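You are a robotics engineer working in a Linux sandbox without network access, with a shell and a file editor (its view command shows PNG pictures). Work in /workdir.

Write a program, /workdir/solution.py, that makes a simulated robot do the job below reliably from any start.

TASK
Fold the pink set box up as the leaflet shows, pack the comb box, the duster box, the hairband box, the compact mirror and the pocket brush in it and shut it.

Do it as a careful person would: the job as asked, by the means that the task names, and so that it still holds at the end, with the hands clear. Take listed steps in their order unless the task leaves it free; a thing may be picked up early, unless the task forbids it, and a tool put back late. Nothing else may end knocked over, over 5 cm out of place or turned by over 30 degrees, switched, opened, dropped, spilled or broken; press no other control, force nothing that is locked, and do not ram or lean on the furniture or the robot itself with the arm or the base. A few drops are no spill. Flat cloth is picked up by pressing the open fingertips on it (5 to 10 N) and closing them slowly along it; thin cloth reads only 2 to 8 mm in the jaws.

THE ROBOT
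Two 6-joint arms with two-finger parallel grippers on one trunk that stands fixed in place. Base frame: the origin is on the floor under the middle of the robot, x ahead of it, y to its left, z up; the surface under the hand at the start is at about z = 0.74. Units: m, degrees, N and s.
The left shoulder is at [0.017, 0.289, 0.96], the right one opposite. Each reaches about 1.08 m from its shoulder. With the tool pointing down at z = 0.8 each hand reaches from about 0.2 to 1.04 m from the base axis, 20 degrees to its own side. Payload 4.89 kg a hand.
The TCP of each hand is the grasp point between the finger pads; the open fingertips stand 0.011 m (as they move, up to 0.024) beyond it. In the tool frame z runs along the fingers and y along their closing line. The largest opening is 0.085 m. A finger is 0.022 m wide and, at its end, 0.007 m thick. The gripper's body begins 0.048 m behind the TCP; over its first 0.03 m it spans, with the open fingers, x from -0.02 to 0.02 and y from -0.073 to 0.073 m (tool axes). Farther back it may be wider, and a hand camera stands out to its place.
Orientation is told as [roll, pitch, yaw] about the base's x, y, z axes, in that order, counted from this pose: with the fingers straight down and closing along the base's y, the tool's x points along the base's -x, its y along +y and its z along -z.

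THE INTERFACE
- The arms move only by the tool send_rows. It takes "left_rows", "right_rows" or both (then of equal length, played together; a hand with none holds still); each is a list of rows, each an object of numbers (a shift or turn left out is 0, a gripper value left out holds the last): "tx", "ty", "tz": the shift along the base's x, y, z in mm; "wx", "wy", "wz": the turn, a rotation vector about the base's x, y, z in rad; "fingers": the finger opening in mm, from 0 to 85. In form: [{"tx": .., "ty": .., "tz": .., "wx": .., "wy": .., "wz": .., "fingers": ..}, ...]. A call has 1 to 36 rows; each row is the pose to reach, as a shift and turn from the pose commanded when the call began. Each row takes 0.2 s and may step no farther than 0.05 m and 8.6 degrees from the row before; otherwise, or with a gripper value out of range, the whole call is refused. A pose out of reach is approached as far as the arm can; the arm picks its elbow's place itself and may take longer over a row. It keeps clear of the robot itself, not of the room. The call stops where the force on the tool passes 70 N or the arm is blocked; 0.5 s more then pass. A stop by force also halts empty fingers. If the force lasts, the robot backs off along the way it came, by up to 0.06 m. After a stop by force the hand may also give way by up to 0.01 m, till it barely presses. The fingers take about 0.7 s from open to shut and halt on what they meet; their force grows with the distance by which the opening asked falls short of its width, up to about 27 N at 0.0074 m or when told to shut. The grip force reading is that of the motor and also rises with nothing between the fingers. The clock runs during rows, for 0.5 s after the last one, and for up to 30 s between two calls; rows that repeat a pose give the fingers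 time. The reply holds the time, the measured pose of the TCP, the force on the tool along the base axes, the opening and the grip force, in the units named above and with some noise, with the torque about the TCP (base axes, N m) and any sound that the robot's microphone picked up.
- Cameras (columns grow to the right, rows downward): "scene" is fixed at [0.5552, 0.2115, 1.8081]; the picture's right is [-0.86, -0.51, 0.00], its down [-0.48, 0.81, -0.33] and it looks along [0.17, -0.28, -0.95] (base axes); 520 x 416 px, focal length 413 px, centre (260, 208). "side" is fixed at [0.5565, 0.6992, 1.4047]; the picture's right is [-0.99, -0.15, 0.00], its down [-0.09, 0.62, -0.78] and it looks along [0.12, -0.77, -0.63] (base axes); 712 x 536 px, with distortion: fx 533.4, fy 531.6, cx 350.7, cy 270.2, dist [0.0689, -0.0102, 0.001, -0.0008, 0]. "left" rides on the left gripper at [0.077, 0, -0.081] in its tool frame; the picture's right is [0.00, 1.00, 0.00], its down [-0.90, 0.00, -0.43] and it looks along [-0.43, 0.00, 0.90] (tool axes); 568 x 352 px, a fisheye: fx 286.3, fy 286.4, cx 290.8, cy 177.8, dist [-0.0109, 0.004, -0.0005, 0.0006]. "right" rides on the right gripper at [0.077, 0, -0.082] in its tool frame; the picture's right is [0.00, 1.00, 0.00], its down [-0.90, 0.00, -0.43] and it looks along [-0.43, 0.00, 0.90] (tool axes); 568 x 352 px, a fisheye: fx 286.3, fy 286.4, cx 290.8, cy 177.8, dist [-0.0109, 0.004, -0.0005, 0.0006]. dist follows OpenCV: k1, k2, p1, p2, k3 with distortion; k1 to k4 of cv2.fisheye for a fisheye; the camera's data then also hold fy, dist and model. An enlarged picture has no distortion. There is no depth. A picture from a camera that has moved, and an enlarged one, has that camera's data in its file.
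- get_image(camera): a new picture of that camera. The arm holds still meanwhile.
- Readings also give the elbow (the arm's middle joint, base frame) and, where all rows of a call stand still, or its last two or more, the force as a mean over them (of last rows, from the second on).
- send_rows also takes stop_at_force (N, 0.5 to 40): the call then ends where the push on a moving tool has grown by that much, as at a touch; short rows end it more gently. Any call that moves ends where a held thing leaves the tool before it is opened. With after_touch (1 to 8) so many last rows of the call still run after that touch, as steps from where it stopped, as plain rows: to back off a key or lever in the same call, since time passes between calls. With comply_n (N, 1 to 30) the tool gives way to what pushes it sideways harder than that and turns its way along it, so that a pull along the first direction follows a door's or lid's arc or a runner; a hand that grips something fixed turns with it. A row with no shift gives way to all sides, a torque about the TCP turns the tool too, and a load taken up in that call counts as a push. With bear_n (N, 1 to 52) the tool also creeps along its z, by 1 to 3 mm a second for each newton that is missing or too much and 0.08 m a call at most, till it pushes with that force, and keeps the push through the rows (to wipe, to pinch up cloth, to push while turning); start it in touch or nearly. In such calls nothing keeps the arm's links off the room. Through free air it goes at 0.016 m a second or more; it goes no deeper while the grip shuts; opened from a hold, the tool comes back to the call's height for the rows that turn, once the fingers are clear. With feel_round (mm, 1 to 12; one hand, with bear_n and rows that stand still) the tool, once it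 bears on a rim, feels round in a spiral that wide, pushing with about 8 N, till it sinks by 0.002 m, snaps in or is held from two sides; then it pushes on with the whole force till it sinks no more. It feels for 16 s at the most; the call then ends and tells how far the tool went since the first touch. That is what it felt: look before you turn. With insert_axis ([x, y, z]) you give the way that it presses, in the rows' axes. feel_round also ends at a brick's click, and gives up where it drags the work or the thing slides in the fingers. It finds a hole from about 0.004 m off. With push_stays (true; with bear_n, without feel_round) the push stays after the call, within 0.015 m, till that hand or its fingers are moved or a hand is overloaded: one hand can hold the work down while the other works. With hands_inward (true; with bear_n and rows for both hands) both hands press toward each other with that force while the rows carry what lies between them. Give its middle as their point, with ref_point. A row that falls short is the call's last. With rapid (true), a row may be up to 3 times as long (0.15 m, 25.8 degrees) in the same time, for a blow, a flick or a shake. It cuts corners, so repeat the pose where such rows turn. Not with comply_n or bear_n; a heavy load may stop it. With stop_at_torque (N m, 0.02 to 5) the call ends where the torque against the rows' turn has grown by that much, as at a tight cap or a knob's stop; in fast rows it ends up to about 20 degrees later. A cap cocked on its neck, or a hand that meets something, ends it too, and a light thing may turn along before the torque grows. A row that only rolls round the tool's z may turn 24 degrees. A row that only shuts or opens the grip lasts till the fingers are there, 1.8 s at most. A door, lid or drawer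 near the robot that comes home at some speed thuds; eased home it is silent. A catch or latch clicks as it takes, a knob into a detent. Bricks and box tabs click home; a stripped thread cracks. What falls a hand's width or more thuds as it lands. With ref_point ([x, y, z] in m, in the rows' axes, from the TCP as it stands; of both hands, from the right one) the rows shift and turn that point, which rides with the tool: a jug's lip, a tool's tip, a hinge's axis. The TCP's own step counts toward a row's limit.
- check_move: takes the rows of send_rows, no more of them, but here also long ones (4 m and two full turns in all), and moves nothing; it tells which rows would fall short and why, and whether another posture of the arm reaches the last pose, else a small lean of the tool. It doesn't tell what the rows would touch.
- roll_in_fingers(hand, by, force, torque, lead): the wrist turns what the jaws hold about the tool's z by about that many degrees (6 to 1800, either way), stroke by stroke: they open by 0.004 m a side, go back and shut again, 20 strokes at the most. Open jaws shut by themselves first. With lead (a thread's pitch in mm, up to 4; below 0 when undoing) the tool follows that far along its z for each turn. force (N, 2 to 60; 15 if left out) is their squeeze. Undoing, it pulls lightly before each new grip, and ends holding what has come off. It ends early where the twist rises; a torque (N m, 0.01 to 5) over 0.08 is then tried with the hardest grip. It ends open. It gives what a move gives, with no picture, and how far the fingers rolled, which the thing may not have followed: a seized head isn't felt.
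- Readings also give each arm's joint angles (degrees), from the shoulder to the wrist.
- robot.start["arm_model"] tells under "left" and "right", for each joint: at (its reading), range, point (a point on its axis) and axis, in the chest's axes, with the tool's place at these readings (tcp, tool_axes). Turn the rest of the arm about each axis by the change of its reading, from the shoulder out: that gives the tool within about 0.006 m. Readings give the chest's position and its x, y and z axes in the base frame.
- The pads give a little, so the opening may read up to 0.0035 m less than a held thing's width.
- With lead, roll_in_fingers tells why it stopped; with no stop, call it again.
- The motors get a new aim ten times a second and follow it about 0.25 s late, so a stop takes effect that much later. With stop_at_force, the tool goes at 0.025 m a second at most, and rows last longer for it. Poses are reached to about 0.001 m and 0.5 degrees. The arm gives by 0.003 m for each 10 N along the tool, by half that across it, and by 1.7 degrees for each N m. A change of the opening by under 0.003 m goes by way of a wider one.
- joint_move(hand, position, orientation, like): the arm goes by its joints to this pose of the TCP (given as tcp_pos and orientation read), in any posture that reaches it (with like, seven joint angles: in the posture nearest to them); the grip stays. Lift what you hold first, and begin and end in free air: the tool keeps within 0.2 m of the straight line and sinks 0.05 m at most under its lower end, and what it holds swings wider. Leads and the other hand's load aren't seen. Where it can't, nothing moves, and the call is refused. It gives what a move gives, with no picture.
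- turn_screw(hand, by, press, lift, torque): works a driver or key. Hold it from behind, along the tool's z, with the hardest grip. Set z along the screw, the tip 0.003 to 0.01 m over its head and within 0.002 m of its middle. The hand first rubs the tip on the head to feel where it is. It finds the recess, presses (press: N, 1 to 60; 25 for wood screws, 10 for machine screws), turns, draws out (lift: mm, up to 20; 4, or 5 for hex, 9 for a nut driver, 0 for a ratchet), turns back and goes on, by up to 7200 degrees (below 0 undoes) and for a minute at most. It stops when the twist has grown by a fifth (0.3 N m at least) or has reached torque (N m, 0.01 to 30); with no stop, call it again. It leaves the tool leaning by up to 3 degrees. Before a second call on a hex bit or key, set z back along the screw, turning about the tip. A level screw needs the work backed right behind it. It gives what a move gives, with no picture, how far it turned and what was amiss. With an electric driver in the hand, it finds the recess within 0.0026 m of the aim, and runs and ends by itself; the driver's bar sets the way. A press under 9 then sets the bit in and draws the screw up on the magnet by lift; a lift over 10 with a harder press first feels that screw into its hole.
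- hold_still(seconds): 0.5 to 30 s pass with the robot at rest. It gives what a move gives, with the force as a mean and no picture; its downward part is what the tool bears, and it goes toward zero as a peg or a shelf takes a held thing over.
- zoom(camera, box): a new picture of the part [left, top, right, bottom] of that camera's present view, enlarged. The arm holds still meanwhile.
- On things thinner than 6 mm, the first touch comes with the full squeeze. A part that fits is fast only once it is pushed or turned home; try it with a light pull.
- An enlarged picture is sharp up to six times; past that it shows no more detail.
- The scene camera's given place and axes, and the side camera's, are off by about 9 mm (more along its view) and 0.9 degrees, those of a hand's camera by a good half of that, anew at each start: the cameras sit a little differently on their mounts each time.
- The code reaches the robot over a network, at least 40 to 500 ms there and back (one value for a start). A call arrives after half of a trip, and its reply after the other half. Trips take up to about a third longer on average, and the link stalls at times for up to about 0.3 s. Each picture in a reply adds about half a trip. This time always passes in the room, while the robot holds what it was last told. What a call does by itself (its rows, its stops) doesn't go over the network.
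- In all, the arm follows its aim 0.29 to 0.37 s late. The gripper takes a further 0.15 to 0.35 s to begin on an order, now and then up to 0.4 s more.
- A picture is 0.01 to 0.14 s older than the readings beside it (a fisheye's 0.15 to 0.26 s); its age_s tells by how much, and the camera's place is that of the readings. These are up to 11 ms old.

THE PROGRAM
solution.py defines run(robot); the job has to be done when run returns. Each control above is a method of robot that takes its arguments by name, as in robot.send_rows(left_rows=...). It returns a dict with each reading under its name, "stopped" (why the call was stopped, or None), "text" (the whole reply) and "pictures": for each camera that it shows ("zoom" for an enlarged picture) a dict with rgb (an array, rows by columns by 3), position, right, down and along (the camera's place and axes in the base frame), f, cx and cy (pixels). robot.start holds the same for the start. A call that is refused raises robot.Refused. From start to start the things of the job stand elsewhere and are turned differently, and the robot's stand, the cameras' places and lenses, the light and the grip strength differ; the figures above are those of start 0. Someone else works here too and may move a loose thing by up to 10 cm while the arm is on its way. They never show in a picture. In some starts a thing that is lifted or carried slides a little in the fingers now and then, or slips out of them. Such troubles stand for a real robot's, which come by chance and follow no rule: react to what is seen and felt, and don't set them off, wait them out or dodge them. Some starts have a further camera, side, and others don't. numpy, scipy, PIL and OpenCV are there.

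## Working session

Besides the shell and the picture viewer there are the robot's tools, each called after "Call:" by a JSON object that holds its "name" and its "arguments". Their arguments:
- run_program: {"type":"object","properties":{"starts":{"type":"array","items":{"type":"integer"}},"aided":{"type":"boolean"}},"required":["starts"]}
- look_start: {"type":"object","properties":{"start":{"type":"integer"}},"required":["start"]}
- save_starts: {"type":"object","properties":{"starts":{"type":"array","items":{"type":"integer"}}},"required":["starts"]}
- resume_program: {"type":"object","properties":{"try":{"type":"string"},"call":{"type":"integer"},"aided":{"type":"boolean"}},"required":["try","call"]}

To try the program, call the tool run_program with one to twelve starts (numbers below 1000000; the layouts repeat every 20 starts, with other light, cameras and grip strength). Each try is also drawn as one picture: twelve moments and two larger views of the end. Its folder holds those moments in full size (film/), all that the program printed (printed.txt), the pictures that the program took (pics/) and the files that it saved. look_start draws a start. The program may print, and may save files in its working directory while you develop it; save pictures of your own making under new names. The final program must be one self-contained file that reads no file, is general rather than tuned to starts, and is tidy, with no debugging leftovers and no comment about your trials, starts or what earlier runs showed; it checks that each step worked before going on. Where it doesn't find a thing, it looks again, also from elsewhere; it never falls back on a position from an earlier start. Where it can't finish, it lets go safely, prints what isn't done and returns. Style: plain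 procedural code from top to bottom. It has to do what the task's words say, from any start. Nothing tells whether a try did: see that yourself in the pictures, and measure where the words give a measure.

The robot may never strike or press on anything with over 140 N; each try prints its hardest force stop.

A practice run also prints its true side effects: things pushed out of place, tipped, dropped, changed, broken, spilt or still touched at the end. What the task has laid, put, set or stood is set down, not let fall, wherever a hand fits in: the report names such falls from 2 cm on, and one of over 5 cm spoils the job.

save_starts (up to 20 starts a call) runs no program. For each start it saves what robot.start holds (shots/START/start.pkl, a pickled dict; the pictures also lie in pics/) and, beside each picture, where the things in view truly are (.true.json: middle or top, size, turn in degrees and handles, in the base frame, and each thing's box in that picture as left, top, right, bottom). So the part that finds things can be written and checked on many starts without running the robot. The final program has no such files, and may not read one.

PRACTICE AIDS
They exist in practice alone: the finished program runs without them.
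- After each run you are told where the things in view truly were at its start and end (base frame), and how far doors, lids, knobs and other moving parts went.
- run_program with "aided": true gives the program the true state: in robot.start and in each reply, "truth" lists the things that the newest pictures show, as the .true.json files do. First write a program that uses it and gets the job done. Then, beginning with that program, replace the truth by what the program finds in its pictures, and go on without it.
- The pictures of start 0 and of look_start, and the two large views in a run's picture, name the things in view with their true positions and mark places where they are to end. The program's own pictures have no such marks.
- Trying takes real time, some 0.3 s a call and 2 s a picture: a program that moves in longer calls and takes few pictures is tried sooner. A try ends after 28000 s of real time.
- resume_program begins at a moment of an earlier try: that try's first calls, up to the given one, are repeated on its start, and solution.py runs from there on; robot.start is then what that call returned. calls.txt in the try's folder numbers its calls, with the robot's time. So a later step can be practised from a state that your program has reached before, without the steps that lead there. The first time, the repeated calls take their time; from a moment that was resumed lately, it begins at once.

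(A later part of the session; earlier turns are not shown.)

Call:
{"name": "run_program", "arguments": {"starts": [15], "aided": true}}

```text
start 15: the program ran to its end; ended at 3 s after 8 calls; force stops 0; side effects: none; picture: runs/002_start15/film.png
truly, at the start (base frame, m): pink set box middle [0.581, 0.011, 0.741], turned 144.0 degrees; comb box middle [0.768, -0.41, 0.748], turned 101.0 degrees; pink set box inside top [0.581, 0.01, 0.742], turned 144.0 degrees; duster box middle [0.753, -0.292, 0.753], turned -162.0 degrees; hairband box middle [0.622, -0.313, 0.751], turned 128.0 degrees; compact mirror middle [0.576, 0.384, 0.748], turned -52.0 degrees; pocket brush middle [0.832, 0.325, 0.752], turned 1.0 degrees; pink set box right front ear middle [0.542, 0.179, 0.741], turned to -0.0 degrees (shut 90.0, open 0.0); pink set box left lid wing middle [0.549, -0.24, 0.741], turned to 0.0 degrees (shut 90.0, open 0.0); pink set box inner wall middle [0.681, 0.146, 0.741], turned to -0.0 degrees (shut 90.0, open 0.0); pink set box wall top middle [0.664, 0.123, 0.741], turned to -0.0 degrees (shut 90.0, open 0.0); pink set box front wall middle [0.647, 0.1, 0.741], turned to -0.0 degrees (shut 90.0, open 0.0); pink set box left back ear middle [0.622, -0.155, 0.741], turned to 0.0 degrees (shut 90.0, open 0.0); pink set box right side middle [0.475, 0.09, 0.741], turned to 0.0 degrees (shut 90.0, open 0.0); pink set box lid flap middle [0.391, -0.247, 0.741], turned to 0.0 degrees (shut 90.0, open 0.0); pink set box lid middle [0.452, -0.164, 0.741], turned to -0.0 degrees (shut 90.0, open 0.0)
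truly, at the end (base frame, m): pink set box middle [0.581, 0.011, 0.741], turned 144.0 degrees; comb box middle [0.768, -0.41, 0.748], turned 101.0 degrees; pink set box inside top [0.581, 0.01, 0.742], turned 144.0 degrees; duster box middle [0.753, -0.292, 0.753], turned -162.0 degrees; hairband box middle [0.622, -0.313, 0.751], turned 128.0 degrees; compact mirror middle [0.576, 0.384, 0.748], turned -52.0 degrees; pocket brush middle [0.832, 0.325, 0.752], turned 1.0 degrees; pink set box right front ear middle [0.542, 0.179, 0.741], turned to -0.0 degrees (shut 90.0, open 0.0); pink set box left lid wing middle [0.549, -0.24, 0.741], turned to 0.0 degrees (shut 90.0, open 0.0); pink set box inner wall middle [0.681, 0.146, 0.741], turned to -0.0 degrees (shut 90.0, open 0.0); pink set box wall top middle [0.664, 0.123, 0.741], turned to -0.0 degrees (shut 90.0, open 0.0); pink set box front wall middle [0.647, 0.1, 0.741], turned to -0.0 degrees (shut 90.0, open 0.0); pink set box left back ear middle [0.622, -0.155, 0.741], turned to 0.0 degrees (shut 90.0, open 0.0); pink set box right side middle [0.475, 0.09, 0.741], turned to 0.0 degrees (shut 90.0, open 0.0); pink set box lid flap middle [0.391, -0.247, 0.741], turned to 0.0 degrees (shut 90.0, open 0.0); pink set box lid middle [0.452, -0.164, 0.741], turned to -0.0 degrees (shut 90.0, open 0.0)
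truly, parts that move: pink set box right front ear turns from 90 (shut) to 0 (open) degrees: -0 at the start, -0 to -0 on the way, -0 at the end; pink set box left lid wing turns from 90 (shut) to 0 (open) degrees: 0 at the start, 0 to 0 on the way, 0 at the end; pink set box inner wall turns from 90 (shut) to 0 (open) degrees: -0 at the start, -0 to -0 on the way, -0 at the end; pink set box wall top turns from 90 (shut) to 0 (open) degrees: -0 at the start, -0 to -0 on the way, -0 at the end; pink set box front wall turns from 90 (shut) to 0 (open) degrees: -0 at the start, -0 to -0 on the way, -0 at the end; pink set box left back ear turns from 90 (shut) to 0 (open) degrees: 0 at the start, 0 to 0 on the way, 0 at the end; pink set box right side turns from 90 (shut) to 0 (open) degrees: 0 at the start, 0 to 0 on the way, 0 at the end; pink set box lid flap turns from 90 (shut) to 0 (open) degrees: 0 at the start, 0 to 0 on the way, 0 at the end
e', 'top': [0.581, 0.01, 0.742], 'size': [0.186, 0.136], 'yaw': 144.0}, {'name': 'duster box', 'centre': [0.753, -0.292, 0.753], 'size': [0.084, 0.028, 0.026], 'yaw': -162.0, 'tilt': 0, 'foot_top_z': [0.74, 0.766]}, {'name': 'hairband box', 'centre': [0.622, -0.313, 0.751], 'size': [0.052, 0.04, 0.022], 'yaw': 128.0, 'tilt': 0, 'foot_top_z': [0.74, 0.762]}, {'name': 'compact mirror', 'centre': [0.576, 0.384, 0.748], 'size': [0.055, 0.055, 0.017], 'yaw': -52.0, 'tilt': 0, 'foot_top_z': [0.74, 0.757]}, {'name': 'pocket brush', 'centre': [0.832, 0.325, 0.752], 'size': [0.102, 0.04, 0.025], 'yaw': 1.0, 'tilt': 0, 'foot_top_z': [0.74, 0.765]}, {'name': 'pink set box right front ear', 'centre': [0.542, 0.179, 0.741], 'handles': [[0.559, 0.195, 0.741]], 'moves': 'turns', 'axis': [0.8, -0.59, 0.0], 'pivot': [0.524, 0.156, 0.741], 'now':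 -0.0, 'shut_open': [90.0, 0.0]}, {'name': 'pink set box left lid wing', 'centre': [0.549, -0.24, 0.741], 'handles': [[0.555, -0.26, 0.741]], 'moves': 'turns', 'axis': [-0.59, -0.8, 0.0], 'pivot': [0.534, -0.225, 0.741], 'now': 0.0, 'shut_open': [90.0, 0.0]}, {'name': 'pink set box inner wall', 'centre': [0.681, 0.146, 0.741], 'handles': [[0.691, 0.16, 0.741]], 'moves': 'turns', 'axis': [0.8, -0.59, 0.0], 'pivot': [0.665, 0.125, 0.741], 'now': -0.0, 'shut_open': [90.0, 0.0]}, {'name': 'pink set box wall top', 'centre': [0.664, 0.123, 0.741], 'moves': 'turns', 'axis': [0.8, -0.59, 0.0], 'pivot': [0.663, 0.121, 0.741], 'now': -0.0, 'shut_open': [90.0, 0.0]}, {'name': 'pink set box front wall', 'centre': [0.647, 0.1, 0.741], 'moves': 'turns', 'axis': [0.8, -0.59, 0.0], 'pivot': [0.632, 0.079, 0.741], 'now': -0.0, 'shut_open': [90.0, 0.0]}, {'name': 'pink set box left back ear', 'centre': [0.622, -0.155, 0.741], 'handles': [[0.601, -0.166, 0.741]], 'moves': 'turns', 'axis': [-0.8, 0.59, 0.0], 'pivot': [0.639, -0.134, 0.741], 'now': 0.0, 'shut_open': [90.0, 0.0]}, {'name': 'pink set box right side', 'centre': [0.475, 0.09, 0.741], 'moves': 'turns', 'axis': [0.59, 0.8, 0.0], 'pivot': [0.496, 0.074, 0.741], 'now': 0.0, 'shut_open': [90.0, 0.0]}, {'name': 'pink set box lid flap', 'centre': [0.391, -0.247, 0.741], 'handles': [[0.382, -0.259, 0.741]], 'moves': 'turns', 'axis': [-0.8, 0.59, 0.0], 'pivot': [0.404, -0.229, 0.741], 'now': 0.0, 'shut_open': [90.0, 0.0]}, {'name': 'pink set box lid', 'centre': [0.452, -0.164, 0.741], 'moves': 'turns', 'axis': [-0.8, 0.59, 0.0], 'pivot': [0.5, -0.099, 0.741], 'now': -0.0, 'shut_open': [90.0, 0.0]}]
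```

```bash
cd /workdir; ls -R runs/002_start15 | head -50; head -c 1500 runs/002_start15/printed.txt; cat runs/002_start15/calls.txt
```

```text
runs/002_start15:
blank.png
calls.txt
film
film.png
leaf_0_0.png
leaf_0_1.png
leaf_0_2.png
leaf_1_0.png
leaf_1_1.png
leaf_1_2.png
leaf_all.png
pics
printed.txt
solution.py

runs/002_start15/film:
00_0s.png
01_0s.png
02_0s.png
03_0s.png
04_0s.png
05_0s.png
06_3s.png
07_3s.png
08_3s.png
09_3s.png
10_3s.png
11_3s.png

runs/002_start15/pics:
000_left.json
000_left.png
000_right.json
000_right.png
000_scene.json
000_scene.png
000_side.json
000_side.png
001_zoom.json
001_zoom.png
002_zoom.json
002_zoom.png
003_zoom.json
003_zoom.png
004_zoom.json
004_zoom.png
005_zoom.json
005_zoom.png
006_zoom.json
leaf_all (416, 520, 3) {'position': array([ 0.3238, -0.038 ,  1.8097]), 'right': array([ 0.0097, -1.    ,  0.    ]), 'down': array([-0.9587, -0.0093, -0.2844]), 'along': array([ 0.2844,  0.0027, -0.9587]), 'f': 1088.7, 'cx': 346.7, 'cy': 450.7, 'age_s': 0.112}
leaf_0_0 (416, 520, 3) {'position': array([ 0.3238, -0.038 ,  1.8097]), 'right': array([ 0.0097, -1.    ,  0.    ]), 'down': array([-0.9587, -0.0093, -0.2844]), 'along': array([ 0.2844,  0.0027, -0.9587]), 'f': 2986.1, 'cx': 892.9, 'cy': 1206.4, 'age_s': 0.104}
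leaf_0_1 (416, 520, 3) {'position': array([ 0.3238, -0.038 ,  1.8097]), 'right': array([ 0.0097, -1.    ,  0.    ]), 'down': array([-0.9587, -0.0093, -0.2844]), 'along': array([ 0.2844,  0.0027, -0.9587]), 'f': 2986.1, 'cx': 500.7, 'cy': 1206.4, 'age_s': 0.119}
leaf_0_2 (416, 520, 3) {'position': array([ 0.3238, -0.038 ,  1.8097]), 'right': array([ 0.0097, -1.    ,  0.    ]), 'down': array([-0.9587, -0.0093, -0.2844]), 'along': array([ 0.2844,  0.0027, -0.9587]), 'f': 2986.1, 'cx': 108.5, 'cy': 1206.4, 'age_s': 0.111}
leaf_1_0 (416, 520, 3) {'position': array([ 0.3238, -0.038 ,  1.8097]), 'right': array([ 0.0097, -1.    ,  0.    ]), 'down': array([-0.9587, -0.0093, -0.2844]), 'along': array([ 0.2844,  0.0027, -0.9587]), 'f': 2986.1, 'cx': 892.9, 'cy': 849.8, 'age_s': 0.102}
leaf_1_1 (416, 520, 3) {'position': array([ 0.3238, -0.038 ,  1.8097]), 'right': array([ 0.0097, -1.    ,  0.    ]), 'down': array([-0.9587, -0.0093, -0.2844]), 'along': array([ 0.2844,  0.0021 0.1 s zoom
2 0.5 s zoom
3 0.8 s zoom
4 1.2 s zoom
5 1.6 s zoom
6 1.9 s zoom
7 2.3 s zoom
8 2.7 s zoom
```

```bash
cd /workdir; python3 -c "
from PIL import Image; import numpy as np
R='runs/002_start15/'
Image.fromarray(np.vstack([np.hstack([np.array(Image.open(R+f'leaf_{i}_{j}.png')) for j in range(3)]) for i in range(2)])).save('dev/a.png')
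Image.open(R+'blank.png').resize((1040,832),Image.LANCZOS).save('dev/b.png')
"
```

```text
(no output)
```

View /workdir/dev/a.png

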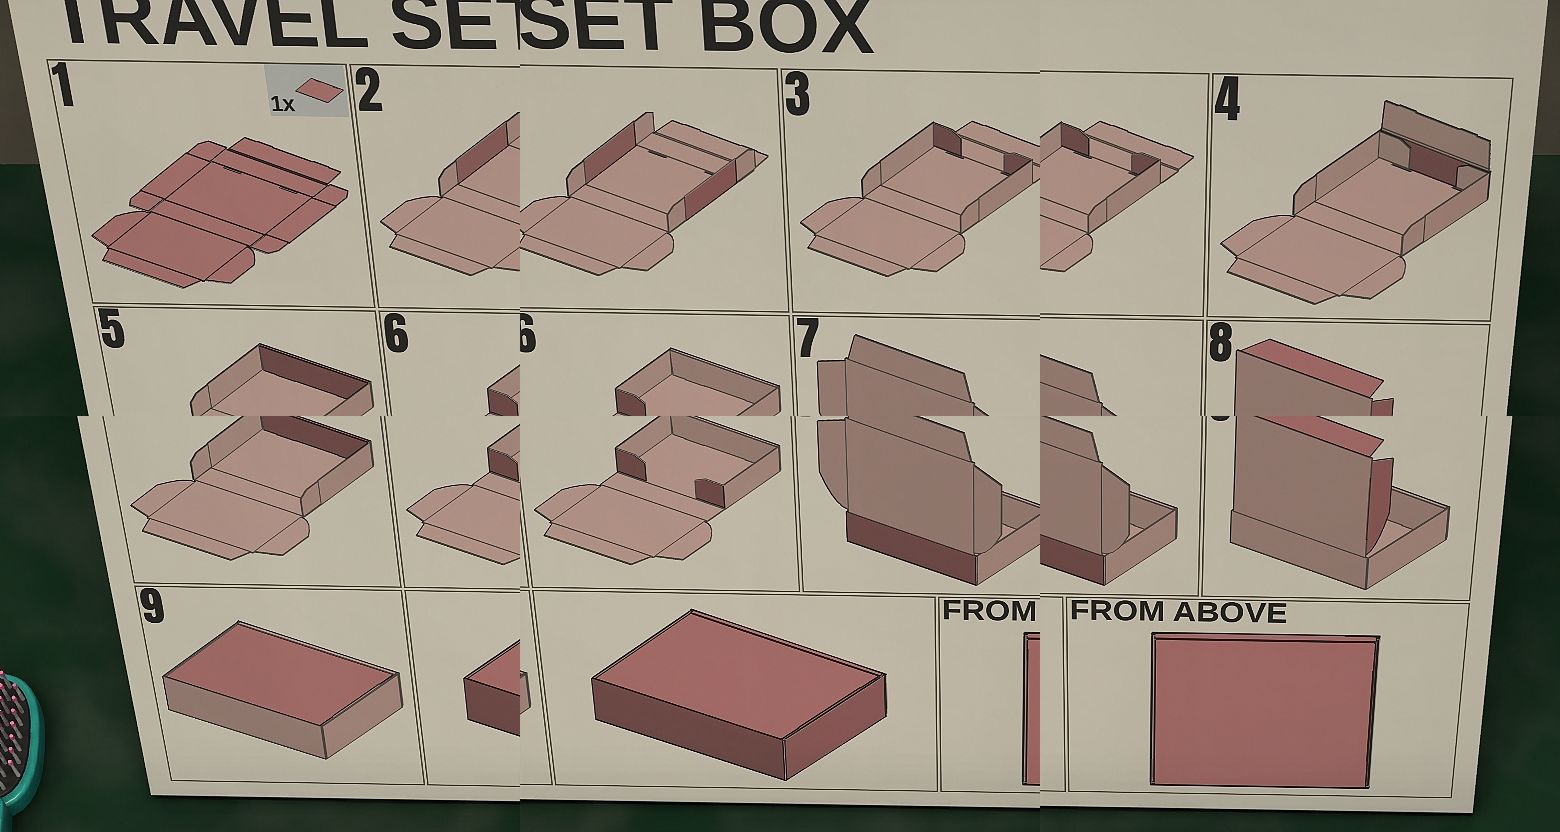

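View /workdir/dev/b.png

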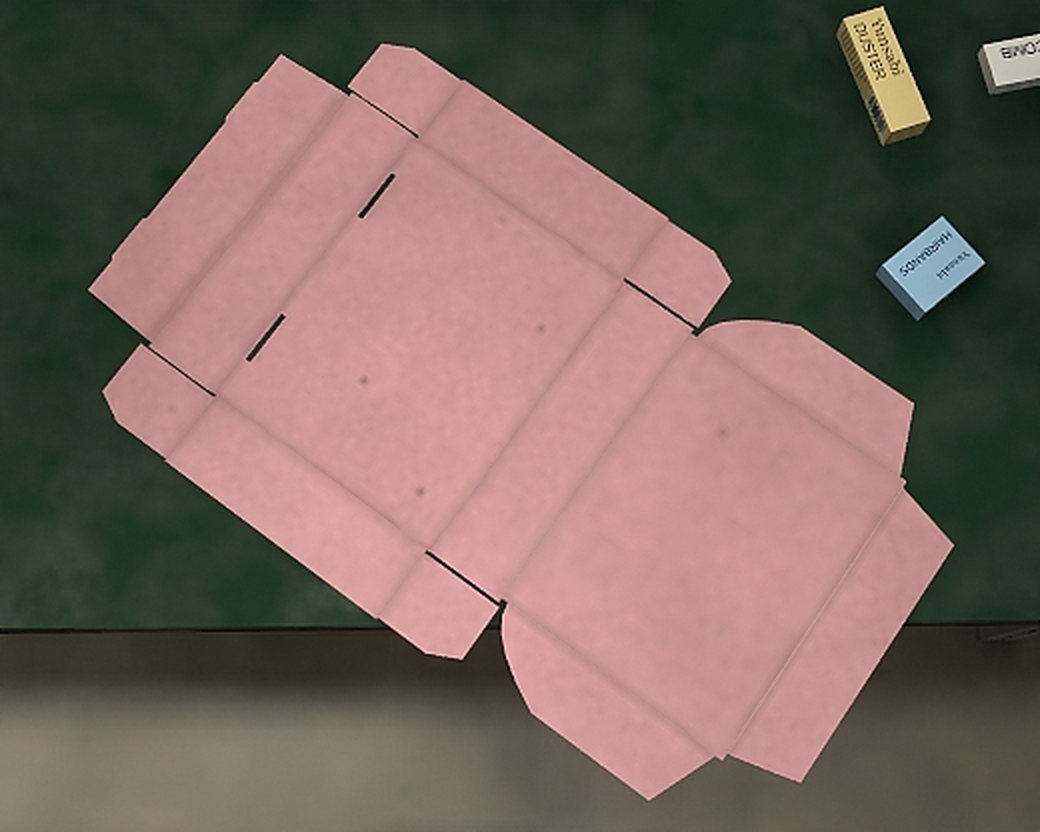

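```bash
cd /workdir; pip list 2>/dev/null | head -40; which gcc g++ cc; cat > dev/geom.py <<'E'
import json, glob, numpy as np, collections
acc=collections.defaultdict(list)
for s in range(20):
    T={}
    for f in glob.glob(f'shots/{s}/pics/*.true.json'):
        for t in json.load(open(f))['things']: T.setdefault(t['name'],t)
    c=np.array(T['pink set box']['centre'][:2]); 
    if 'pink set box lid' not in T: continue
    d=np.array(T['pink set box lid']['centre'][:2])-c; Y=d/np.linalg.norm(d); X=np.array([Y[1],-Y[0]])
    for n,t in T.items():
        if 'pivot' in t:
            g=lambda p:[(np.array(p[:2])-c)@X,(np.array(p[:2])-c)@Y]
            acc[n].append(g(t['centre'])+g(t['pivot'])+(g(t['handles'][0]) if 'handles' in t else [0,0])+[np.array(t['axis'][:2])@X,np.array(t['axis'][:2])@Y])
for n,v in acc.items():
    v=np.array(v); print(f'{n:32s}',len(v),np.round(v.mean(0)*1000,1),np.round(v.std(0)[:4]*1000,1))
E
python3 dev/geom.py
```

```text
pink set box lid flap            16 [-0.000e+00  3.206e+02 -0.000e+00  2.986e+02  1.000e-01  3.357e+02
  9.993e+02 -1.300e+00] [0.6 0.4 0.5 0.4]
pink set box left lid wing       15 [-1.231e+02  2.214e+02 -1.025e+02  2.180e+02 -1.395e+02  2.337e+02
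  9.000e-01  9.991e+02] [0.3 0.4 0.3 0.4]
pink set box right side          9 [ 1.322e+02  1.000e-01  1.060e+02 -0.000e+00  0.000e+00  0.000e+00
 -1.800e+00 -9.980e+02] [0.4 0.5 0.2 0.5]
pink set box right front ear     13 [ 131.7 -111.6  132.4  -82.3  127.4 -134.3 -999.5    1.5] [0.6 0.6 0.6 0.5]
pink set box right back ear      7 [131.6 110.1 132.5  82.4 127.5 131.2 998.7  -2.7] [0.4 0.6 0.3 0.4]
pink set box lid                 18 [ -0.  217.7  -0.  136.6   0.    0.  999.4  -1. ] [0.  0.4 0.3 0.4]
pink set box front wall          17 [-0.000e+00 -1.108e+02 -1.000e-01 -8.460e+01  0.000e+00  0.000e+00
 -9.992e+02  1.300e+00] [0.5 0.4 0.6 0.5]
pink set box wall top            18 [-1.000e-01 -1.392e+02 -2.000e-01 -1.367e+02  0.000e+00  0.000e+00
 -9.994e+02  1.000e+00] [0.5 0.5 0.6 0.5]
pink set box left back ear       8 [-1.318e+02  1.099e+02 -1.326e+02  8.230e+01 -1.212e+02  1.310e+02
  9.985e+02  7.000e-01] [0.4 0.4 0.3 0.4]
pink set box inner wall          16 [-1.000e-01 -1.671e+02 -2.000e-01 -1.413e+02 -1.000e-01 -1.848e+02
 -9.996e+02  6.000e-01] [0.7 0.5 0.5 0.4]
pink set box right lid wing      7 [ 1.2320e+02  2.2120e+02  1.0250e+02  2.1820e+02  1.3960e+02  2.3400e+02
 -7.0000e-01 -1.0006e+03] [0.4 0.4 0.4 0.5]
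pink set box back wall           3 [-1.0000e-01  1.1100e+02  1.0000e-01  8.4800e+01  0.0000e+00  0.0000e+00
  1.0025e+03  2.1000e+00] [0.4 0.2 0.3 0.3]
pink set box left front ear      10 [-1.3210e+02 -1.1150e+02 -1.3260e+02 -8.2300e+01 -1.2130e+02 -1.3430e+02
 -1.0006e+03  4.0000e-01] [0.5 0.4 0.6 0.4]
pink set box left side           5 [-1.322e+02 -1.000e-01 -1.062e+02  2.000e-01  0.000e+00  0.000e+00
  1.700e+00  9.994e+02] [0.4 0.1 0.3 0.5]which: no gcc in (/usr/local/sbin:/usr/local/bin:/usr/sbin:/usr/bin:/sbin:/bin)
which: no g++ in (/usr/local/sbin:/usr/local/bin:/usr/sbin:/usr/bin:/sbin:/bin)
which: no cc in (/usr/local/sbin:/usr/local/bin:/usr/sbin:/usr/bin:/sbin:/bin)
```

```bash
cd /workdir; cat > solution.py <<'E'
import numpy as np, time
def run(robot):
    def show(n,r,t0):
        print('---',n,round(time.time()-t0,2), list(r.keys()), list(r.get('pictures',{}).keys()))
        print(r['text'])
    t0=time.time(); r=robot.send_rows(left_rows=[{'tz':10*i,'fingers':0} for i in range(1,6)]); show('move',r,t0)
    t0=time.time(); r=robot.send_rows(left_rows=[{'ty':5*i} for i in range(1,37)]); show('move36',r,t0)
    t0=time.time(); r=robot.hold_still(seconds=1); show('hold',r,t0)
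    print(r.get('truth'))
    t0=time.time(); r=robot.get_image(camera='left'); show('img',r,t0)
    t0=time.time(); r=robot.check_move(left_rows=[{'ty':-300,'tz':-200},{'ty':-700,'tz':-200}]); show('chk',r,t0)
    t0=time.time(); r=robot.check_move(left_rows=[{'ty':-30,'tz':-20}]); show('chk',r,t0)
    t0=time.time(); r=robot.send_rows(left_rows=[{'tz':-25*i} for i in range(1,13)]); show('down',r,t0)
    t0=time.time(); r=robot.send_rows(left_rows=[{'tz':-4*i} for i in range(1,13)],stop_at_force=4); show('touch',r,t0)
    t0=time.time(); r=robot.hold_still(seconds=1); show('hold',r,t0)
    t0=time.time(); r=robot.send_rows(left_rows=[{'tz':0} for i in range(1,4)]); show('zero',r,t0)
    t0=time.time(); r=robot.send_rows(left_rows=[{'tz':20} for i in range(1,4)]); show('up',r,t0)
E
```

```text
(no output)
```

Call:
{"name": "run_program", "arguments": {"starts": [1], "aided": true}}

```text
start 1: the program ran to its end; ended at 22 s after 11 calls; force stops 0; side effects: none; picture: runs/003_start1/film.png
truly, at the start (base frame, m): pink set box middle [0.612, -0.014, 0.741], turned 177.0 degrees; comb box middle [0.514, -0.47, 0.748], turned -163.0 degrees; pink set box inside top [0.612, -0.016, 0.742], turned 177.0 degrees; duster box middle [0.833, -0.181, 0.753], turned 12.0 degrees; hairband box middle [0.549, -0.372, 0.752], turned 141.0 degrees; compact mirror middle [0.539, 0.407, 0.748], turned 50.0 degrees; pocket brush middle [0.712, 0.349, 0.752], turned -75.0 degrees; pink set box right front ear middle [0.486, 0.104, 0.741], turned to -0.0 degrees (shut 90.0, open 0.0); pink set box inner wall middle [0.621, 0.152, 0.741], turned to -0.0 degrees (shut 90.0, open 0.0); pink set box wall top middle [0.62, 0.125, 0.741], turned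 to -0.0 degrees (shut 90.0, open 0.0); pink set box front wall middle [0.618, 0.096, 0.741], turned to -0.0 degrees (shut 90.0, open 0.0); pink set box right lid wing middle [0.476, -0.228, 0.741], turned to 0.0 degrees (shut 90.0, open 0.0); pink set box lid middle [0.599, -0.232, 0.741], turned to -0.0 degrees (shut 90.0, open 0.0); pink set box right back ear middle [0.474, -0.117, 0.741], turned to 0.0 degrees (shut 90.0, open 0.0); pink set box back wall middle [0.605, -0.125, 0.741], turned to -0.0 degrees (shut 90.0, open 0.0); pink set box right side middle [0.48, -0.007, 0.741], turned to 0.0 degrees (shut 90.0, open 0.0)
truly, at the end (base frame, m): pink set box middle [0.612, -0.014, 0.741], turned 177.0 degrees; comb box middle [0.514, -0.47, 0.748], turned -163.0 degrees; pink set box inside top [0.612, -0.016, 0.742], turned 177.0 degrees; duster box middle [0.833, -0.181, 0.753], turned 12.0 degrees; hairband box middle [0.549, -0.372, 0.752], turned 141.0 degrees; compact mirror middle [0.539, 0.407, 0.748], turned 50.0 degrees; pocket brush middle [0.712, 0.349, 0.752], turned -75.0 degrees; pink set box inner wall middle [0.621, 0.152, 0.741], turned to -0.0 degrees (shut 90.0, open 0.0); pink set box wall top middle [0.62, 0.125, 0.741], turned to -0.0 degrees (shut 90.0, open 0.0); pink set box right front ear middle [0.486, 0.104, 0.741], turned to -0.0 degrees (shut 90.0, open 0.0); pink set box front wall middle [0.618, 0.096, 0.741], turned to -0.0 degrees (shut 90.0, open 0.0); pink set box left front ear middle [0.75, 0.09, 0.741], turned to -0.0 degrees (shut 90.0, open 0.0); pink set box right lid wing middle [0.476, -0.228, 0.741], turned to 0.0 degrees (shut 90.0, open 0.0); pink set box lid middle [0.599, -0.232, 0.741], turned to -0.0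 degrees (shut 90.0, open 0.0); pink set box right back ear middle [0.474, -0.117, 0.741], turned to 0.0 degrees (shut 90.0, open 0.0); pink set box back wall middle [0.605, -0.125, 0.741], turned to -0.0 degrees (shut 90.0, open 0.0)
truly, parts that move: pink set box right front ear turns from 90 (shut) to 0 (open) degrees: -0 at the start, -0 to -0 on the way, -0 at the end; pink set box inner wall turns from 90 (shut) to 0 (open) degrees: -0 at the start, -0 to -0 on the way, -0 at the end; pink set box wall top turns from 90 (shut) to 0 (open) degrees: -0 at the start, -0 to -0 on the way, -0 at the end; pink set box front wall turns from 90 (shut) to 0 (open) degrees: -0 at the start, -0 to -0 on the way, -0 at the end; pink set box right lid wing turns from 90 (shut) to 0 (open) degrees: 0 at the start, 0 to 0 on the way, 0 at the end; pink set box lid turns from 90 (shut) to 0 (open) degrees: -0 at the start, -0 to -0 on the way, -0 at the end; pink set box right back ear turns from 90 (shut) to 0 (open) degrees: 0 at the start, 0 to 0 on the way, 0 at the end; pink set box back wall turns from 90 (shut) to 0 (open) degrees: -0 at the start, -0 to -0 on the way, -0 at the end
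force', 'left_moment', 'left_width', 'left_gripper_force', 'left_joint angles', 'left_elbow', 'right_tcp_pos', 'right_orientation', 'right_ft_force', 'right_mean force', 'right_moment', 'right_width', 'right_gripper_force', 'right_joint angles', 'right_elbow', "left joints allow a turn about the tool's z of", 'chest position', 'chest axes', 'truth', 'pictures'] []
time_s: 20.9
left_tcp_pos: [0.5379, 0.3377, 0.7641]
left_orientation: [-0.1, -0.1, 0.0]
left_ft_force: [-0.8, 0.1, 0.8]
left_mean force: [0.04, -0.1, 0.11]
left_moment: [-0.02, -0.03, -0.03]
left_width: 0.0
left_gripper_force: 26.4
left_joint angles: [-6.3, 24.2, 0.0, 126.5, 150.8, 89.9, -6.3]
left_elbow: [0.2344, 0.4301, 1.3487]
right_tcp_pos: [0.5211, -0.2063, 1.0673]
right_orientation: [0.0, 0.0, 0.0]
right_ft_force: [-0.2, -0.7, -0.1]
right_mean force: [-0.17, -0.16, -0.01]
right_moment: [0.01, -0.01, 0.02]
right_width: 0.0852
right_gripper_force: 0.0
right_joint angles: [9.6, 0.8, 0.0, 100.4, 101.2, 90.0, 9.6]
right_elbow: [0.0634, -0.4124, 1.3848]
left joints allow a turn about the tool's z of: [160.0, -180.0]
chest position: [-0.0001, -0.0001, 0.9598]
chest axes: [[1.0, 0.0, 0.0], [0.0, 1.0, 0.0], [0.0, 0.0, 1.0]]
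--- up 2.97 ['stopped', 'text', 'time_s', 'left_tcp_pos', 'left_orientation', 'left_ft_force', 'left_mean force', 'left_moment', 'left_width', 'left_gripper_force', 'left_joint angles', 'left_elbow', 'right_tcp_pos', 'right_orientation', 'right_ft_force', 'right_mean force', 'right_moment', 'right_width', 'right_gripper_force', 'right_joint angles', 'right_elbow', "left joints allow a turn about the tool's z of", 'chest position', 'chest axes', 'truth', 'pictures'] []
time_s: 22.2
left_tcp_pos: [0.5378, 0.3378, 0.7835]
left_orientation: [-0.1, -0.1, 0.0]
left_ft_force: [0.6, -0.1, 0.9]
left_mean force: [-0.34, -0.12, 0.06]
left_moment: [0.0, -0.02, 0.01]
left_width: 0.0
left_gripper_force: 26.2
left_joint angles: [-6.3, 21.4, 0.0, 126.1, 147.5, 89.9, -6.3]
left_elbow: [0.214, 0.4288, 1.3543]
right_tcp_pos: [0.5211, -0.2063, 1.0673]
right_orientation: [0.0, 0.0, 0.0]
right_ft_force: [0.3, 0.4, 0.3]
right_mean force: [0.11, -0.05, -0.01]
right_moment: [-0.02, -0.03, 0.0]
right_width: 0.0852
right_gripper_force: 0.1
right_joint angles: [9.6, 0.8, 0.0, 100.4, 101.2, 90.0, 9.6]
right_elbow: [0.0634, -0.4124, 1.3848]
left joints allow a turn about the tool's z of: [160.0, -180.0]
chest position: [-0.0001, -0.0001, 0.9598]
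chest axes: [[1.0, 0.0, 0.0], [0.0, 1.0, 0.0], [0.0, 0.0, 1.0]]
```

```bash
cd /workdir; cat runs/003*/printed.txt | grep -v -e chest -e elbow -e 'right_' | cut -c1-420
```

```text
time_s: 1.7
left_tcp_pos: [0.5379, 0.1579, 1.0959]
left_orientation: [-0.1, -0.1, 0.0]
left_ft_force: [-0.7, -1.1, -0.8]
left_moment: [0.01, 0.0, 0.02]
left_width: 0.0
left_gripper_force: 26.6
left_joint angles: [14.5, 5.2, 0.0, 91.5, 96.8, 90.0, 14.5]
left joints allow a turn about the tool's z of: [190.0, -160.0]
time_s: 9.7
left_tcp_pos: [0.5374, 0.3372, 1.0957]
left_orientation: [-0.1, -0.1, 0.0]
left_ft_force: [-0.3, -0.2, 0.3]
left_moment: [0.01, -0.01, 0.01]
left_width: 0.0
left_gripper_force: 26.5
left_joint angles: [-6.3, -3.2, 0.0, 100.1, 96.9, 89.9, -6.3]
left joints allow a turn about the tool's z of: [160.0, -180.0]
time_s: 11.4
left_tcp_pos: [0.5374, 0.3371, 1.0957]
left_orientation: [-0.1, -0.1, 0.0]
left_ft_force: [0.0, -0.4, -0.2]
left_mean force: [-0.03, -0.26, 0.24]
left_moment: [0.02, 0.0, 0.03]
left_width: 0.0
left_gripper_force: 26.6
left_joint angles: [-6.2, -3.2, 0.0, 100.0, 96.9, 89.9, -6.2]
[{'name': 'pink set box', 'centre': [0.612, -0.014, 0.741], 'size': [0.212, 0.169, 0.002], 'yaw': 177.0, 'tilt': 0, 'foot_top_z': [0.74, 0.742]}, {'name': 'comb box', 'centre': [0.514, -0.47, 0.748], 'size': [0.096, 0.03, 0.016], 'yaw': -163.0, 'tilt': 0, 'foot_top_z': [0.74, 0.756]}, {'name': 'pink set box inside', 'top': [0.612, -0.016, 0.742], 'size': [0.186, 0.136], 'yaw': 177.0}, {'name': 'duster box', 'centre':
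--- img 2.59 ['stopped', 'text', 'taken', 'truth', 'pictures'] ['left']
taken
--- chk 0.85 ['stopped', 'text', 'left hand would fall short', 'truth', 'pictures'] []
left hand would fall short: row 2 (row 2: the arm would meet the other arm; short by 0.272 m and 0.0 degrees; no clear posture reaches the last pose from here)
--- chk 0.41 ['stopped', 'text', 'every row is in reach', 'truth', 'pictures'] []
every row is in reach
time_s: 15.1
left_tcp_pos: [0.5379, 0.3385, 0.7958]
left_orientation: [-0.1, 0.0, 0.0]
left_ft_force: [0.1, -0.6, -0.6]
left_moment: [0.0, 0.0, 0.0]
left_width: 0.0
left_gripper_force: 26.7
left_joint angles: [-6.4, 19.7, 0.0, 125.7, 145.3, 89.9, -6.4]
left joints allow a turn about the tool's z of: [160.0, -180.0]
time_s: 17.8
left_tcp_pos: [0.538, 0.3377, 0.7641]
left_orientation: [0.0, 0.0, 0.0]
left_ft_force: [-0.6, -0.7, 1.3]
left_moment: [0.02, -0.03, -0.01]
left_width: 0.0
left_gripper_force: 26.8
left_joint angles: [-6.3, 24.2, 0.0, 126.5, 150.7, 89.9, -6.3]
left joints allow a turn about the tool's z of: [160.0, -180.0]
stopped in row 10 (left hand): the force on the tool changed by as much as was asked; the commanded pose now lies on the row's line, as far along as the tool got
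time_s: 19.5
left_tcp_pos: [0.5379, 0.3377, 0.7641]
left_orientation: [-0.1, -0.1, 0.0]
left_ft_force: [0.9, -1.0, 0.2]
left_mean force: [0.13, -0.16, 0.08]
left_moment: [0.03, -0.01, -0.01]
left_width: 0.0
left_gripper_force: 26.2
left_joint angles: [-6.3, 24.2, 0.0, 126.5, 150.8, 89.9, -6.3]
time_s: 20.9
left_tcp_pos: [0.5379, 0.3377, 0.7641]
left_orientation: [-0.1, -0.1, 0.0]
left_ft_force: [-0.8, 0.1, 0.8]
left_mean force: [0.04, -0.1, 0.11]
left_moment: [-0.02, -0.03, -0.03]
left_width: 0.0
left_gripper_force: 26.4
left_joint angles: [-6.3, 24.2, 0.0, 126.5, 150.8, 89.9, -6.3]
left joints allow a turn about the tool's z of: [160.0, -180.0]
time_s: 22.2
left_tcp_pos: [0.5378, 0.3378, 0.7835]
left_orientation: [-0.1, -0.1, 0.0]
left_ft_force: [0.6, -0.1, 0.9]
left_mean force: [-0.34, -0.12, 0.06]
left_moment: [0.0, -0.02, 0.01]
left_width: 0.0
left_gripper_force: 26.2
left_joint angles: [-6.3, 21.4, 0.0, 126.1, 147.5, 89.9, -6.3]
left joints allow a turn about the tool's z of: [160.0, -180.0]
```

```bash
cd /workdir; grep -e '^---' runs/003*/printed.txt | cut -c1-22; cat runs/003*/calls.txt; cat > dev/rect.py <<'E'
import json, numpy as np, cv2
from PIL import Image
R='runs/002_start15/pics/'
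cam=json.load(open(R+'008_zoom.json')); im=np.array(Image.open(R+'008_zoom.png').convert('RGB'))
c=np.array([0.581,0.011,0.742]); yaw=np.radians(144.0)
X=np.array([np.cos(yaw),np.sin(yaw),0]);Y=np.array([-np.sin(yaw),np.cos(yaw),0])
s=2.5
xs=np.arange(-200,200,1/s); ys=np.arange(-230,370,1/s)
P=c+(ys[None,:,None]*Y+xs[:,None,None]*X)/1000
d=P-np.array(cam['position'])
u=cam['cx']+cam['f']*(d@cam['right'])/(d@cam['along']); v=cam['cy']+cam['f']*(d@cam['down'])/(d@cam['along'])
out=cv2.remap(im,u.astype('f4'),v.astype('f4'),cv2.INTER_CUBIC)
Image.fromarray(out).save('dev/a.png')
E
python3 dev/rect.py
```

```text
--- move 3.17 ['stoppe
--- move36 15.06 ['sto
--- hold 3.28 ['stoppe
--- img 2.59 ['stopped
--- chk 0.85 ['stopped
--- chk 0.41 ['stopped
--- down 6.47 ['stoppe
--- touch 5.93 ['stopp
--- hold 3.23 ['stoppe
--- zero 2.71 ['stoppe
--- up 2.97 ['stopped'
1 1.7 s send_rows
2 9.7 s send_rows
3 11.4 s hold_still
4 11.5 s get_image
5 11.8 s check_move
6 11.9 s check_move
7 15.1 s send_rows
8 17.8 s send_rows
9 19.5 s hold_still
10 20.9 s send_rows
11 22.2 s send_rows
```

View /workdir/dev/a.png

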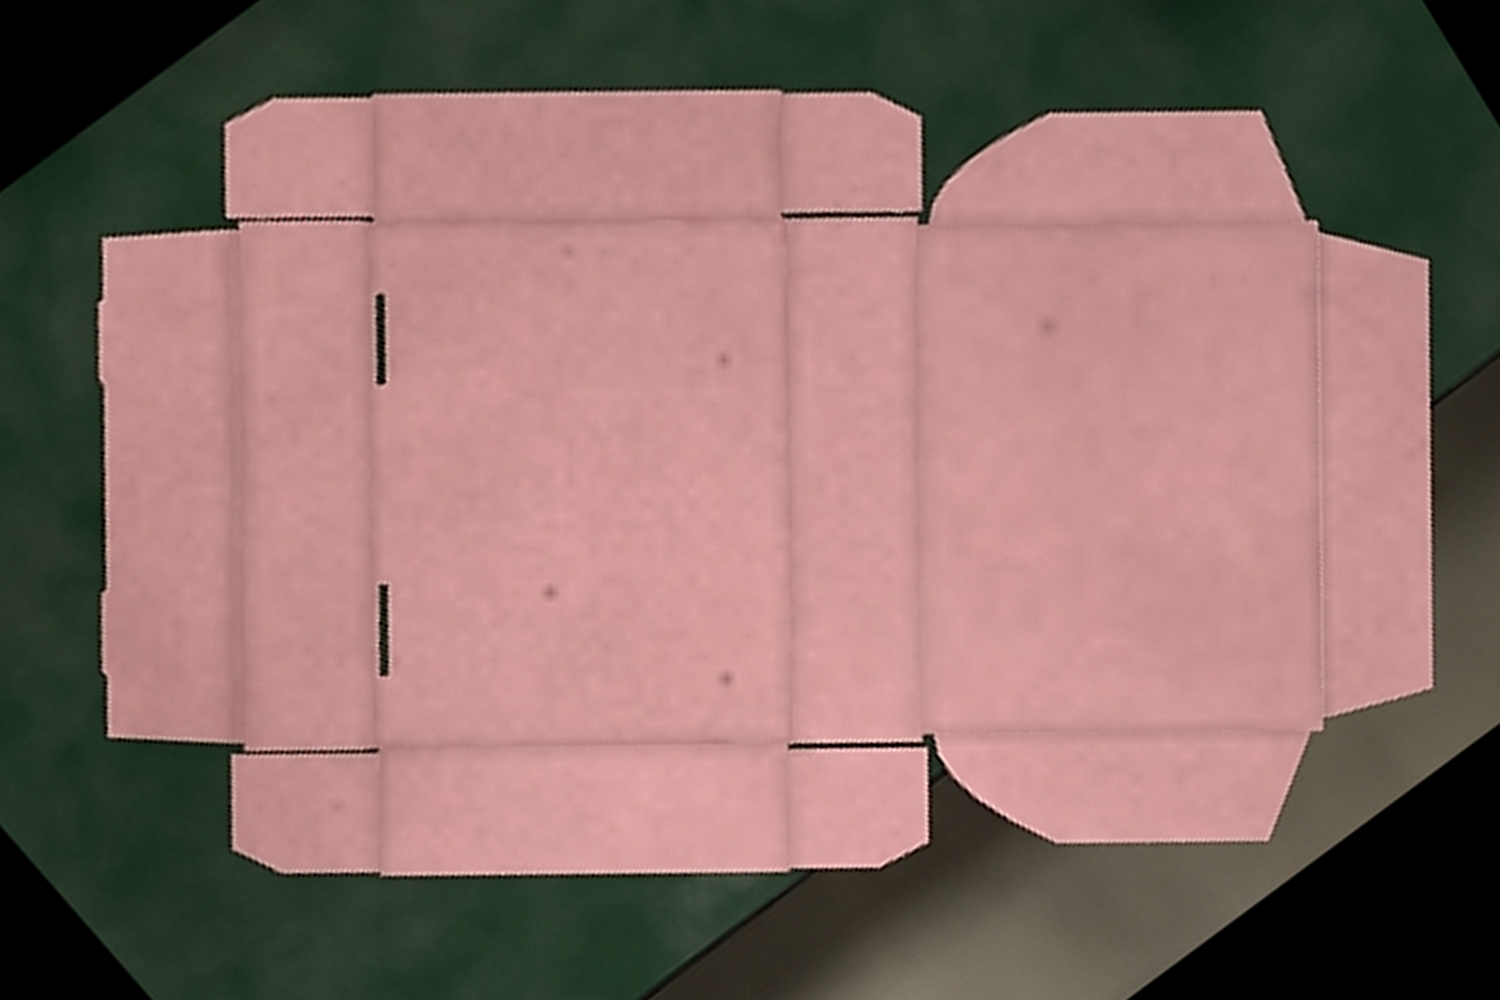

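```bash
cd /workdir; cat > dev/lib.py <<'E'
import numpy as np, time, cv2
from PIL import Image
from scipy.spatial.transform import Rotation as Rot
R0 = np.diag([-1.0, 1.0, -1.0])
S = {}
def unit(v):
    v = np.asarray(v, float); return v / np.linalg.norm(v)
def read_pose(r, h):
    return np.array(r[h + '_tcp_pos']) * 1000, Rot.from_euler('xyz', r[h + '_orientation'], degrees=True).as_matrix() @ R0
def init(robot):
    S['robot'] = robot; S['last'] = robot.start; S['n'] = 0; S['t0']=time.time()
    for h in ('left', 'right'):
        S[h] = read_pose(robot.start, h) + (robot.start[h + '_width'] * 1000,)
        if S[h][2] < 1: S[h] = S[h][:2] + (0,)
        S[h] = S[h][:2] + (min(85, S[h][2]),)
def set_frame(c, Y):
    Y = unit([Y[0], Y[1], 0]); X = np.array([Y[1], -Y[0], 0])
    if X[0] < 0: X = -X
    S['O'] = np.array([c[0], c[1], 740.0]); S['M'] = np.column_stack([X, Y, [0, 0, 1]])
    S['B'], S['F'] = ('left', 'right') if Y[1] > 0 else ('right', 'left')
def truth_frame(truth):
    T = {t['name']: t for t in truth}
    b = T['pink set box']; a = np.radians(b['yaw'])
    set_frame(np.array(b['centre']) * 1000, [-np.sin(a), np.cos(a)])
def W(p): return S['O'] + S['M'] @ np.asarray(p, float)
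def toW(p): return S['M'].T @ (np.asarray(p, float) - S['O'])
def tipz(w): return 24.0 - 13.0 * (w / 85.0) ** 2.2
def pose(p, d=(0, 0, -1), c=(-1, 0, 0), w=0, ref=None):
    """tool point ref (default the middle of the tips) at work point p; d along fingers; c camera side"""
    z = unit(S['M'] @ np.asarray(d, float)); x = S['M'] @ np.asarray(c, float); x = unit(x - z * (x @ z))
    R = np.column_stack([x, np.cross(z, x), z])
    if ref is None: ref = (0, 0, tipz(w))
    return (W(p) - R @ np.asarray(ref, float), R, w)
def between(a, b, t):
    return (a[0] + (b[0] - a[0]) * t, Rot.from_rotvec(Rot.from_matrix(b[1] @ a[1].T).as_rotvec() * t).as_matrix() @ a[1], b[2])
def nsteps(a, b, step):
    ang = np.degrees(Rot.from_matrix(b[1] @ a[1].T).magnitude())
    return max(1, int(np.ceil(max(np.linalg.norm(b[0] - a[0]) / step, ang / 8.4))))
def fill(h, way, step):
    out = []; a = S[h]
    for b in way:
        n = nsteps(a, b, step)
        out += [between(a, b, (i + 1) / n) for i in range(n)]; a = b
    return out
def torows(h, seq):
    rows = []
    for p, R, w in seq:
        t = p - S[h][0]; v = Rot.from_matrix(R @ S[h][1].T).as_rotvec()
        rows.append(dict(tx=float(t[0]), ty=float(t[1]), tz=float(t[2]), wx=float(v[0]), wy=float(v[1]), wz=float(v[2]), fingers=float(w)))
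    return rows
def go(ways, step=45, tag='', **kw):
    seqs = {h: fill(h, w, step) for h, w in ways.items()}
    n = max(map(len, seqs.values()))
    for h in seqs: seqs[h] += [seqs[h][-1]] * (n - len(seqs[h]))
    for i in range(0, n, 36):
        r = S['robot'].send_rows(**{h + '_rows': torows(h, s[i:i + 36]) for h, s in seqs.items()}, **kw)
        S['last'] = r; S['n'] += 1
        for h, s in seqs.items():
            S[h] = s[i:i + 36][-1]
        extra = [l for l in r['text'].split('\n') if not l.startswith(('time_s', 'left_', 'right_', 'chest', 'left joints', 'right joints', 'truth'))]
        msg = f"[{S['n']}] t={r['time_s']} {tag} "
        for h in seqs:
            p, R = read_pose(r, h)
            msg += f"{h[0]} err={np.round(S['M'].T @ (p - S[h][0]), 1)} {np.degrees(Rot.from_matrix(R @ S[h][1].T).magnitude()):.1f}deg w={r[h + '_width'] * 1000:.1f} "
            if r['stopped'] or 'bear_n' in kw: S[h] = (p, R if r['stopped'] and 'stop_at_force' not in kw else S[h][1], S[h][2])
        msg += ' '.join(f"F{h[0]}={np.round(S['M'].T @ np.array(r.get(h + '_mean force', r[h + '_ft_force'])), 1)}" for h in ('left', 'right'))
        print(msg, *extra)
        if r['stopped']: break
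    return r
def project(cam, P):
    d = np.asarray(P, float) / 1000 - cam['position']
    return np.array([cam['cx'] + cam['f'] * (d @ cam['right']) / (d @ cam['along']), cam['cy'] + cam['f'] * (d @ cam['down']) / (d @ cam['along'])])
CAMS = {}
def show_truth(r):
    if 'truth' not in r: return
    s = ''
    for t in r['truth']:
        if 'now' in t: s += f"{t['name'][13:]}={t['now']:.1f} "
        elif t['name'] == 'pink set box': s += f"box={np.round(toW(np.array(t['centre']) * 1000), 0)} yaw={t['yaw']} tilt={t['tilt']} "
    print('    truth:', s)
def snap(name, cam='side', at=(0, 0, 20), half=200):
    if cam in ('left', 'right') or half is None:
        r = S['robot'].get_image(camera=cam); pic = r['pictures'][cam]
    else:
        if cam not in CAMS:
            CAMS[cam] = S['robot'].start.get('pictures', {}).get(cam)
            if CAMS[cam] is None:
                CAMS[cam] = S['robot'].get_image(camera=cam)['pictures'][cam]; S['n'] += 1
        c = CAMS[cam]; u, v = project(c, W(at)); H, Wd = c['rgb'].shape[:2]
        k = half * c['f'] / np.linalg.norm(W(at) - c['position'] * 1000)
        kx, ky = min(k, Wd / 2), min(k * H / Wd, H / 2)
        u = np.clip(u, kx, Wd - kx); v = np.clip(v, ky, H - ky)
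        r = S['robot'].zoom(camera=cam, box=[int(u - kx), int(v - ky), int(u + kx), int(v + ky)]); pic = r['pictures']['zoom']
    S['n'] += 1
    Image.fromarray(pic['rgb']).save(f"s{S['n']:03d}_{name}.png"); print(f"[{S['n']}] snap {name}"); show_truth(r)
    return r
sind = lambda a: np.sin(np.radians(a))
cosd = lambda a: np.cos(np.radians(a))
E
cat > dev/mk.sh <<'E'
#!/bin/bash
cd /workdir; cat dev/lib.py dev/$1.py > solution.py; python3 -m py_compile solution.py
E
chmod +x dev/mk.sh
cat > dev/sheet.py <<'E'
import sys, glob, numpy as np
from PIL import Image, ImageDraw
import os
d=sys.argv[1] if len(sys.argv)>1 and sys.argv[1]!='-' else sorted(glob.glob('/workdir/runs/*'))[-1]
if not os.path.isdir(d): d=glob.glob(f'/workdir/runs/{d}*')[0]
fs=sorted(glob.glob(d+'/s[0-9]*.png'))
if len(sys.argv)>2 and sys.argv[2]!='-': fs=[f for f in fs if any(k in os.path.basename(f) for k in sys.argv[2].split(','))]
cols=int(sys.argv[3]) if len(sys.argv)>3 else 3
w=int(sys.argv[4]) if len(sys.argv)>4 else 500; h=int(w*0.76)
out=Image.new('RGB',(cols*w,((len(fs)+cols-1)//cols)*h))
for i,f in enumerate(fs):
    im=Image.open(f).convert('RGB'); k=min(w/im.width,h/im.height); im=im.resize((int(im.width*k),int(im.height*k)),Image.LANCZOS)
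    ImageDraw.Draw(im).text((4,4),os.path.basename(f),fill=(255,255,0)); out.paste(im,((i%cols)*w,(i//cols)*h))
out.save('/workdir/dev/a.png'); print(d,len(fs))
E
cat > dev/e1.py <<'E'
def run(robot):
    init(robot); truth_frame(robot.start['truth'])
    F, B = S['F'], S['B']
    # gripper shape
    go({F: [pose((-100, -150, 200), d=(0, 1, -1), c=(-1, 0, 0)), pose((-100, -50, 200), d=(0, 1, 0), c=(-1, 0, 0))]})
    snap('gx', 'scene', (-100, -150, 200), 170)
    go({F: [pose((-100, -50, 200), d=(0, 1, 0), c=(0, 0, 1))]})
    snap('gy0', 'scene', (-100, -150, 200), 170)
    go({F: [pose((-100, -50, 200), d=(0, 1, 0), c=(0, 0, 1), w=40)] * 4})
    snap('gy40', 'scene', (-100, -150, 200), 170)
    dB = (0, -0.4, -1)
    go({F: [pose((-175, -40, 100), c=(-1, 0, 0)), pose((-175, -40, 10))], B: [pose((20, 55, 100), d=dB, c=(0, 1, 0)), pose((20, 55, 10), d=dB, c=(0, 1, 0))]})
    go({B: [S[B]] * 6}, bear_n=15, push_stays=True, tag='hold')
    go({F: [pose((-175, -40, -5))]}, stop_at_force=3, step=4, tag='touch')
    print(toW(S[F][0]))
    L = 52.4
    def at(th, r, dz=0): return pose((-(106 + r * cosd(th) + 11), -40, r * sind(th) + dz))
    go({F: [at(0, L + 4, -0.2), at(0, L + 1, -0.2)] + [at(0, L - 1.5, -0.2)] * 4}, tag='push')
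    go({F: [at(t, L - 1.5, -0.2) for t in (4, 8, 14, 20, 20, 20)]}, tag='lift20')
    snap('a', 'side', (-100, 0, 20), 150)
    go({F: [at(t, L - 2) for t in (28, 36, 44, 52, 60)] + [at(70, L - 6), at(80, L - 9)] + [at(90, L - 10)] * 4}, tag='lift90')
    snap('b', 'side', (-100, 0, 20), 150)
    go({F: [at(30, 75)]}, tag='back')
    snap('c', 'side', (-100, 0, 20), 150)
    for end in (120, 145):
        go({F: [at(t, L - 10) for t in list(range(60, end, 10)) + [end] * 4]}, tag=f'lift{end}')
        snap('d', 'side', (-100, 0, 20), 150)
        go({F: [at(100, L - 10), at(70, L - 10), at(30, 75)]}, tag='back')
        snap('e', 'side', (-100, 0, 20), 150)
    robot.hold_still(seconds=5); S['n'] += 1
    snap('f', 'side', (-100, 0, 20), 150)
E
dev/mk.sh e1
```

```text
(no output)
```

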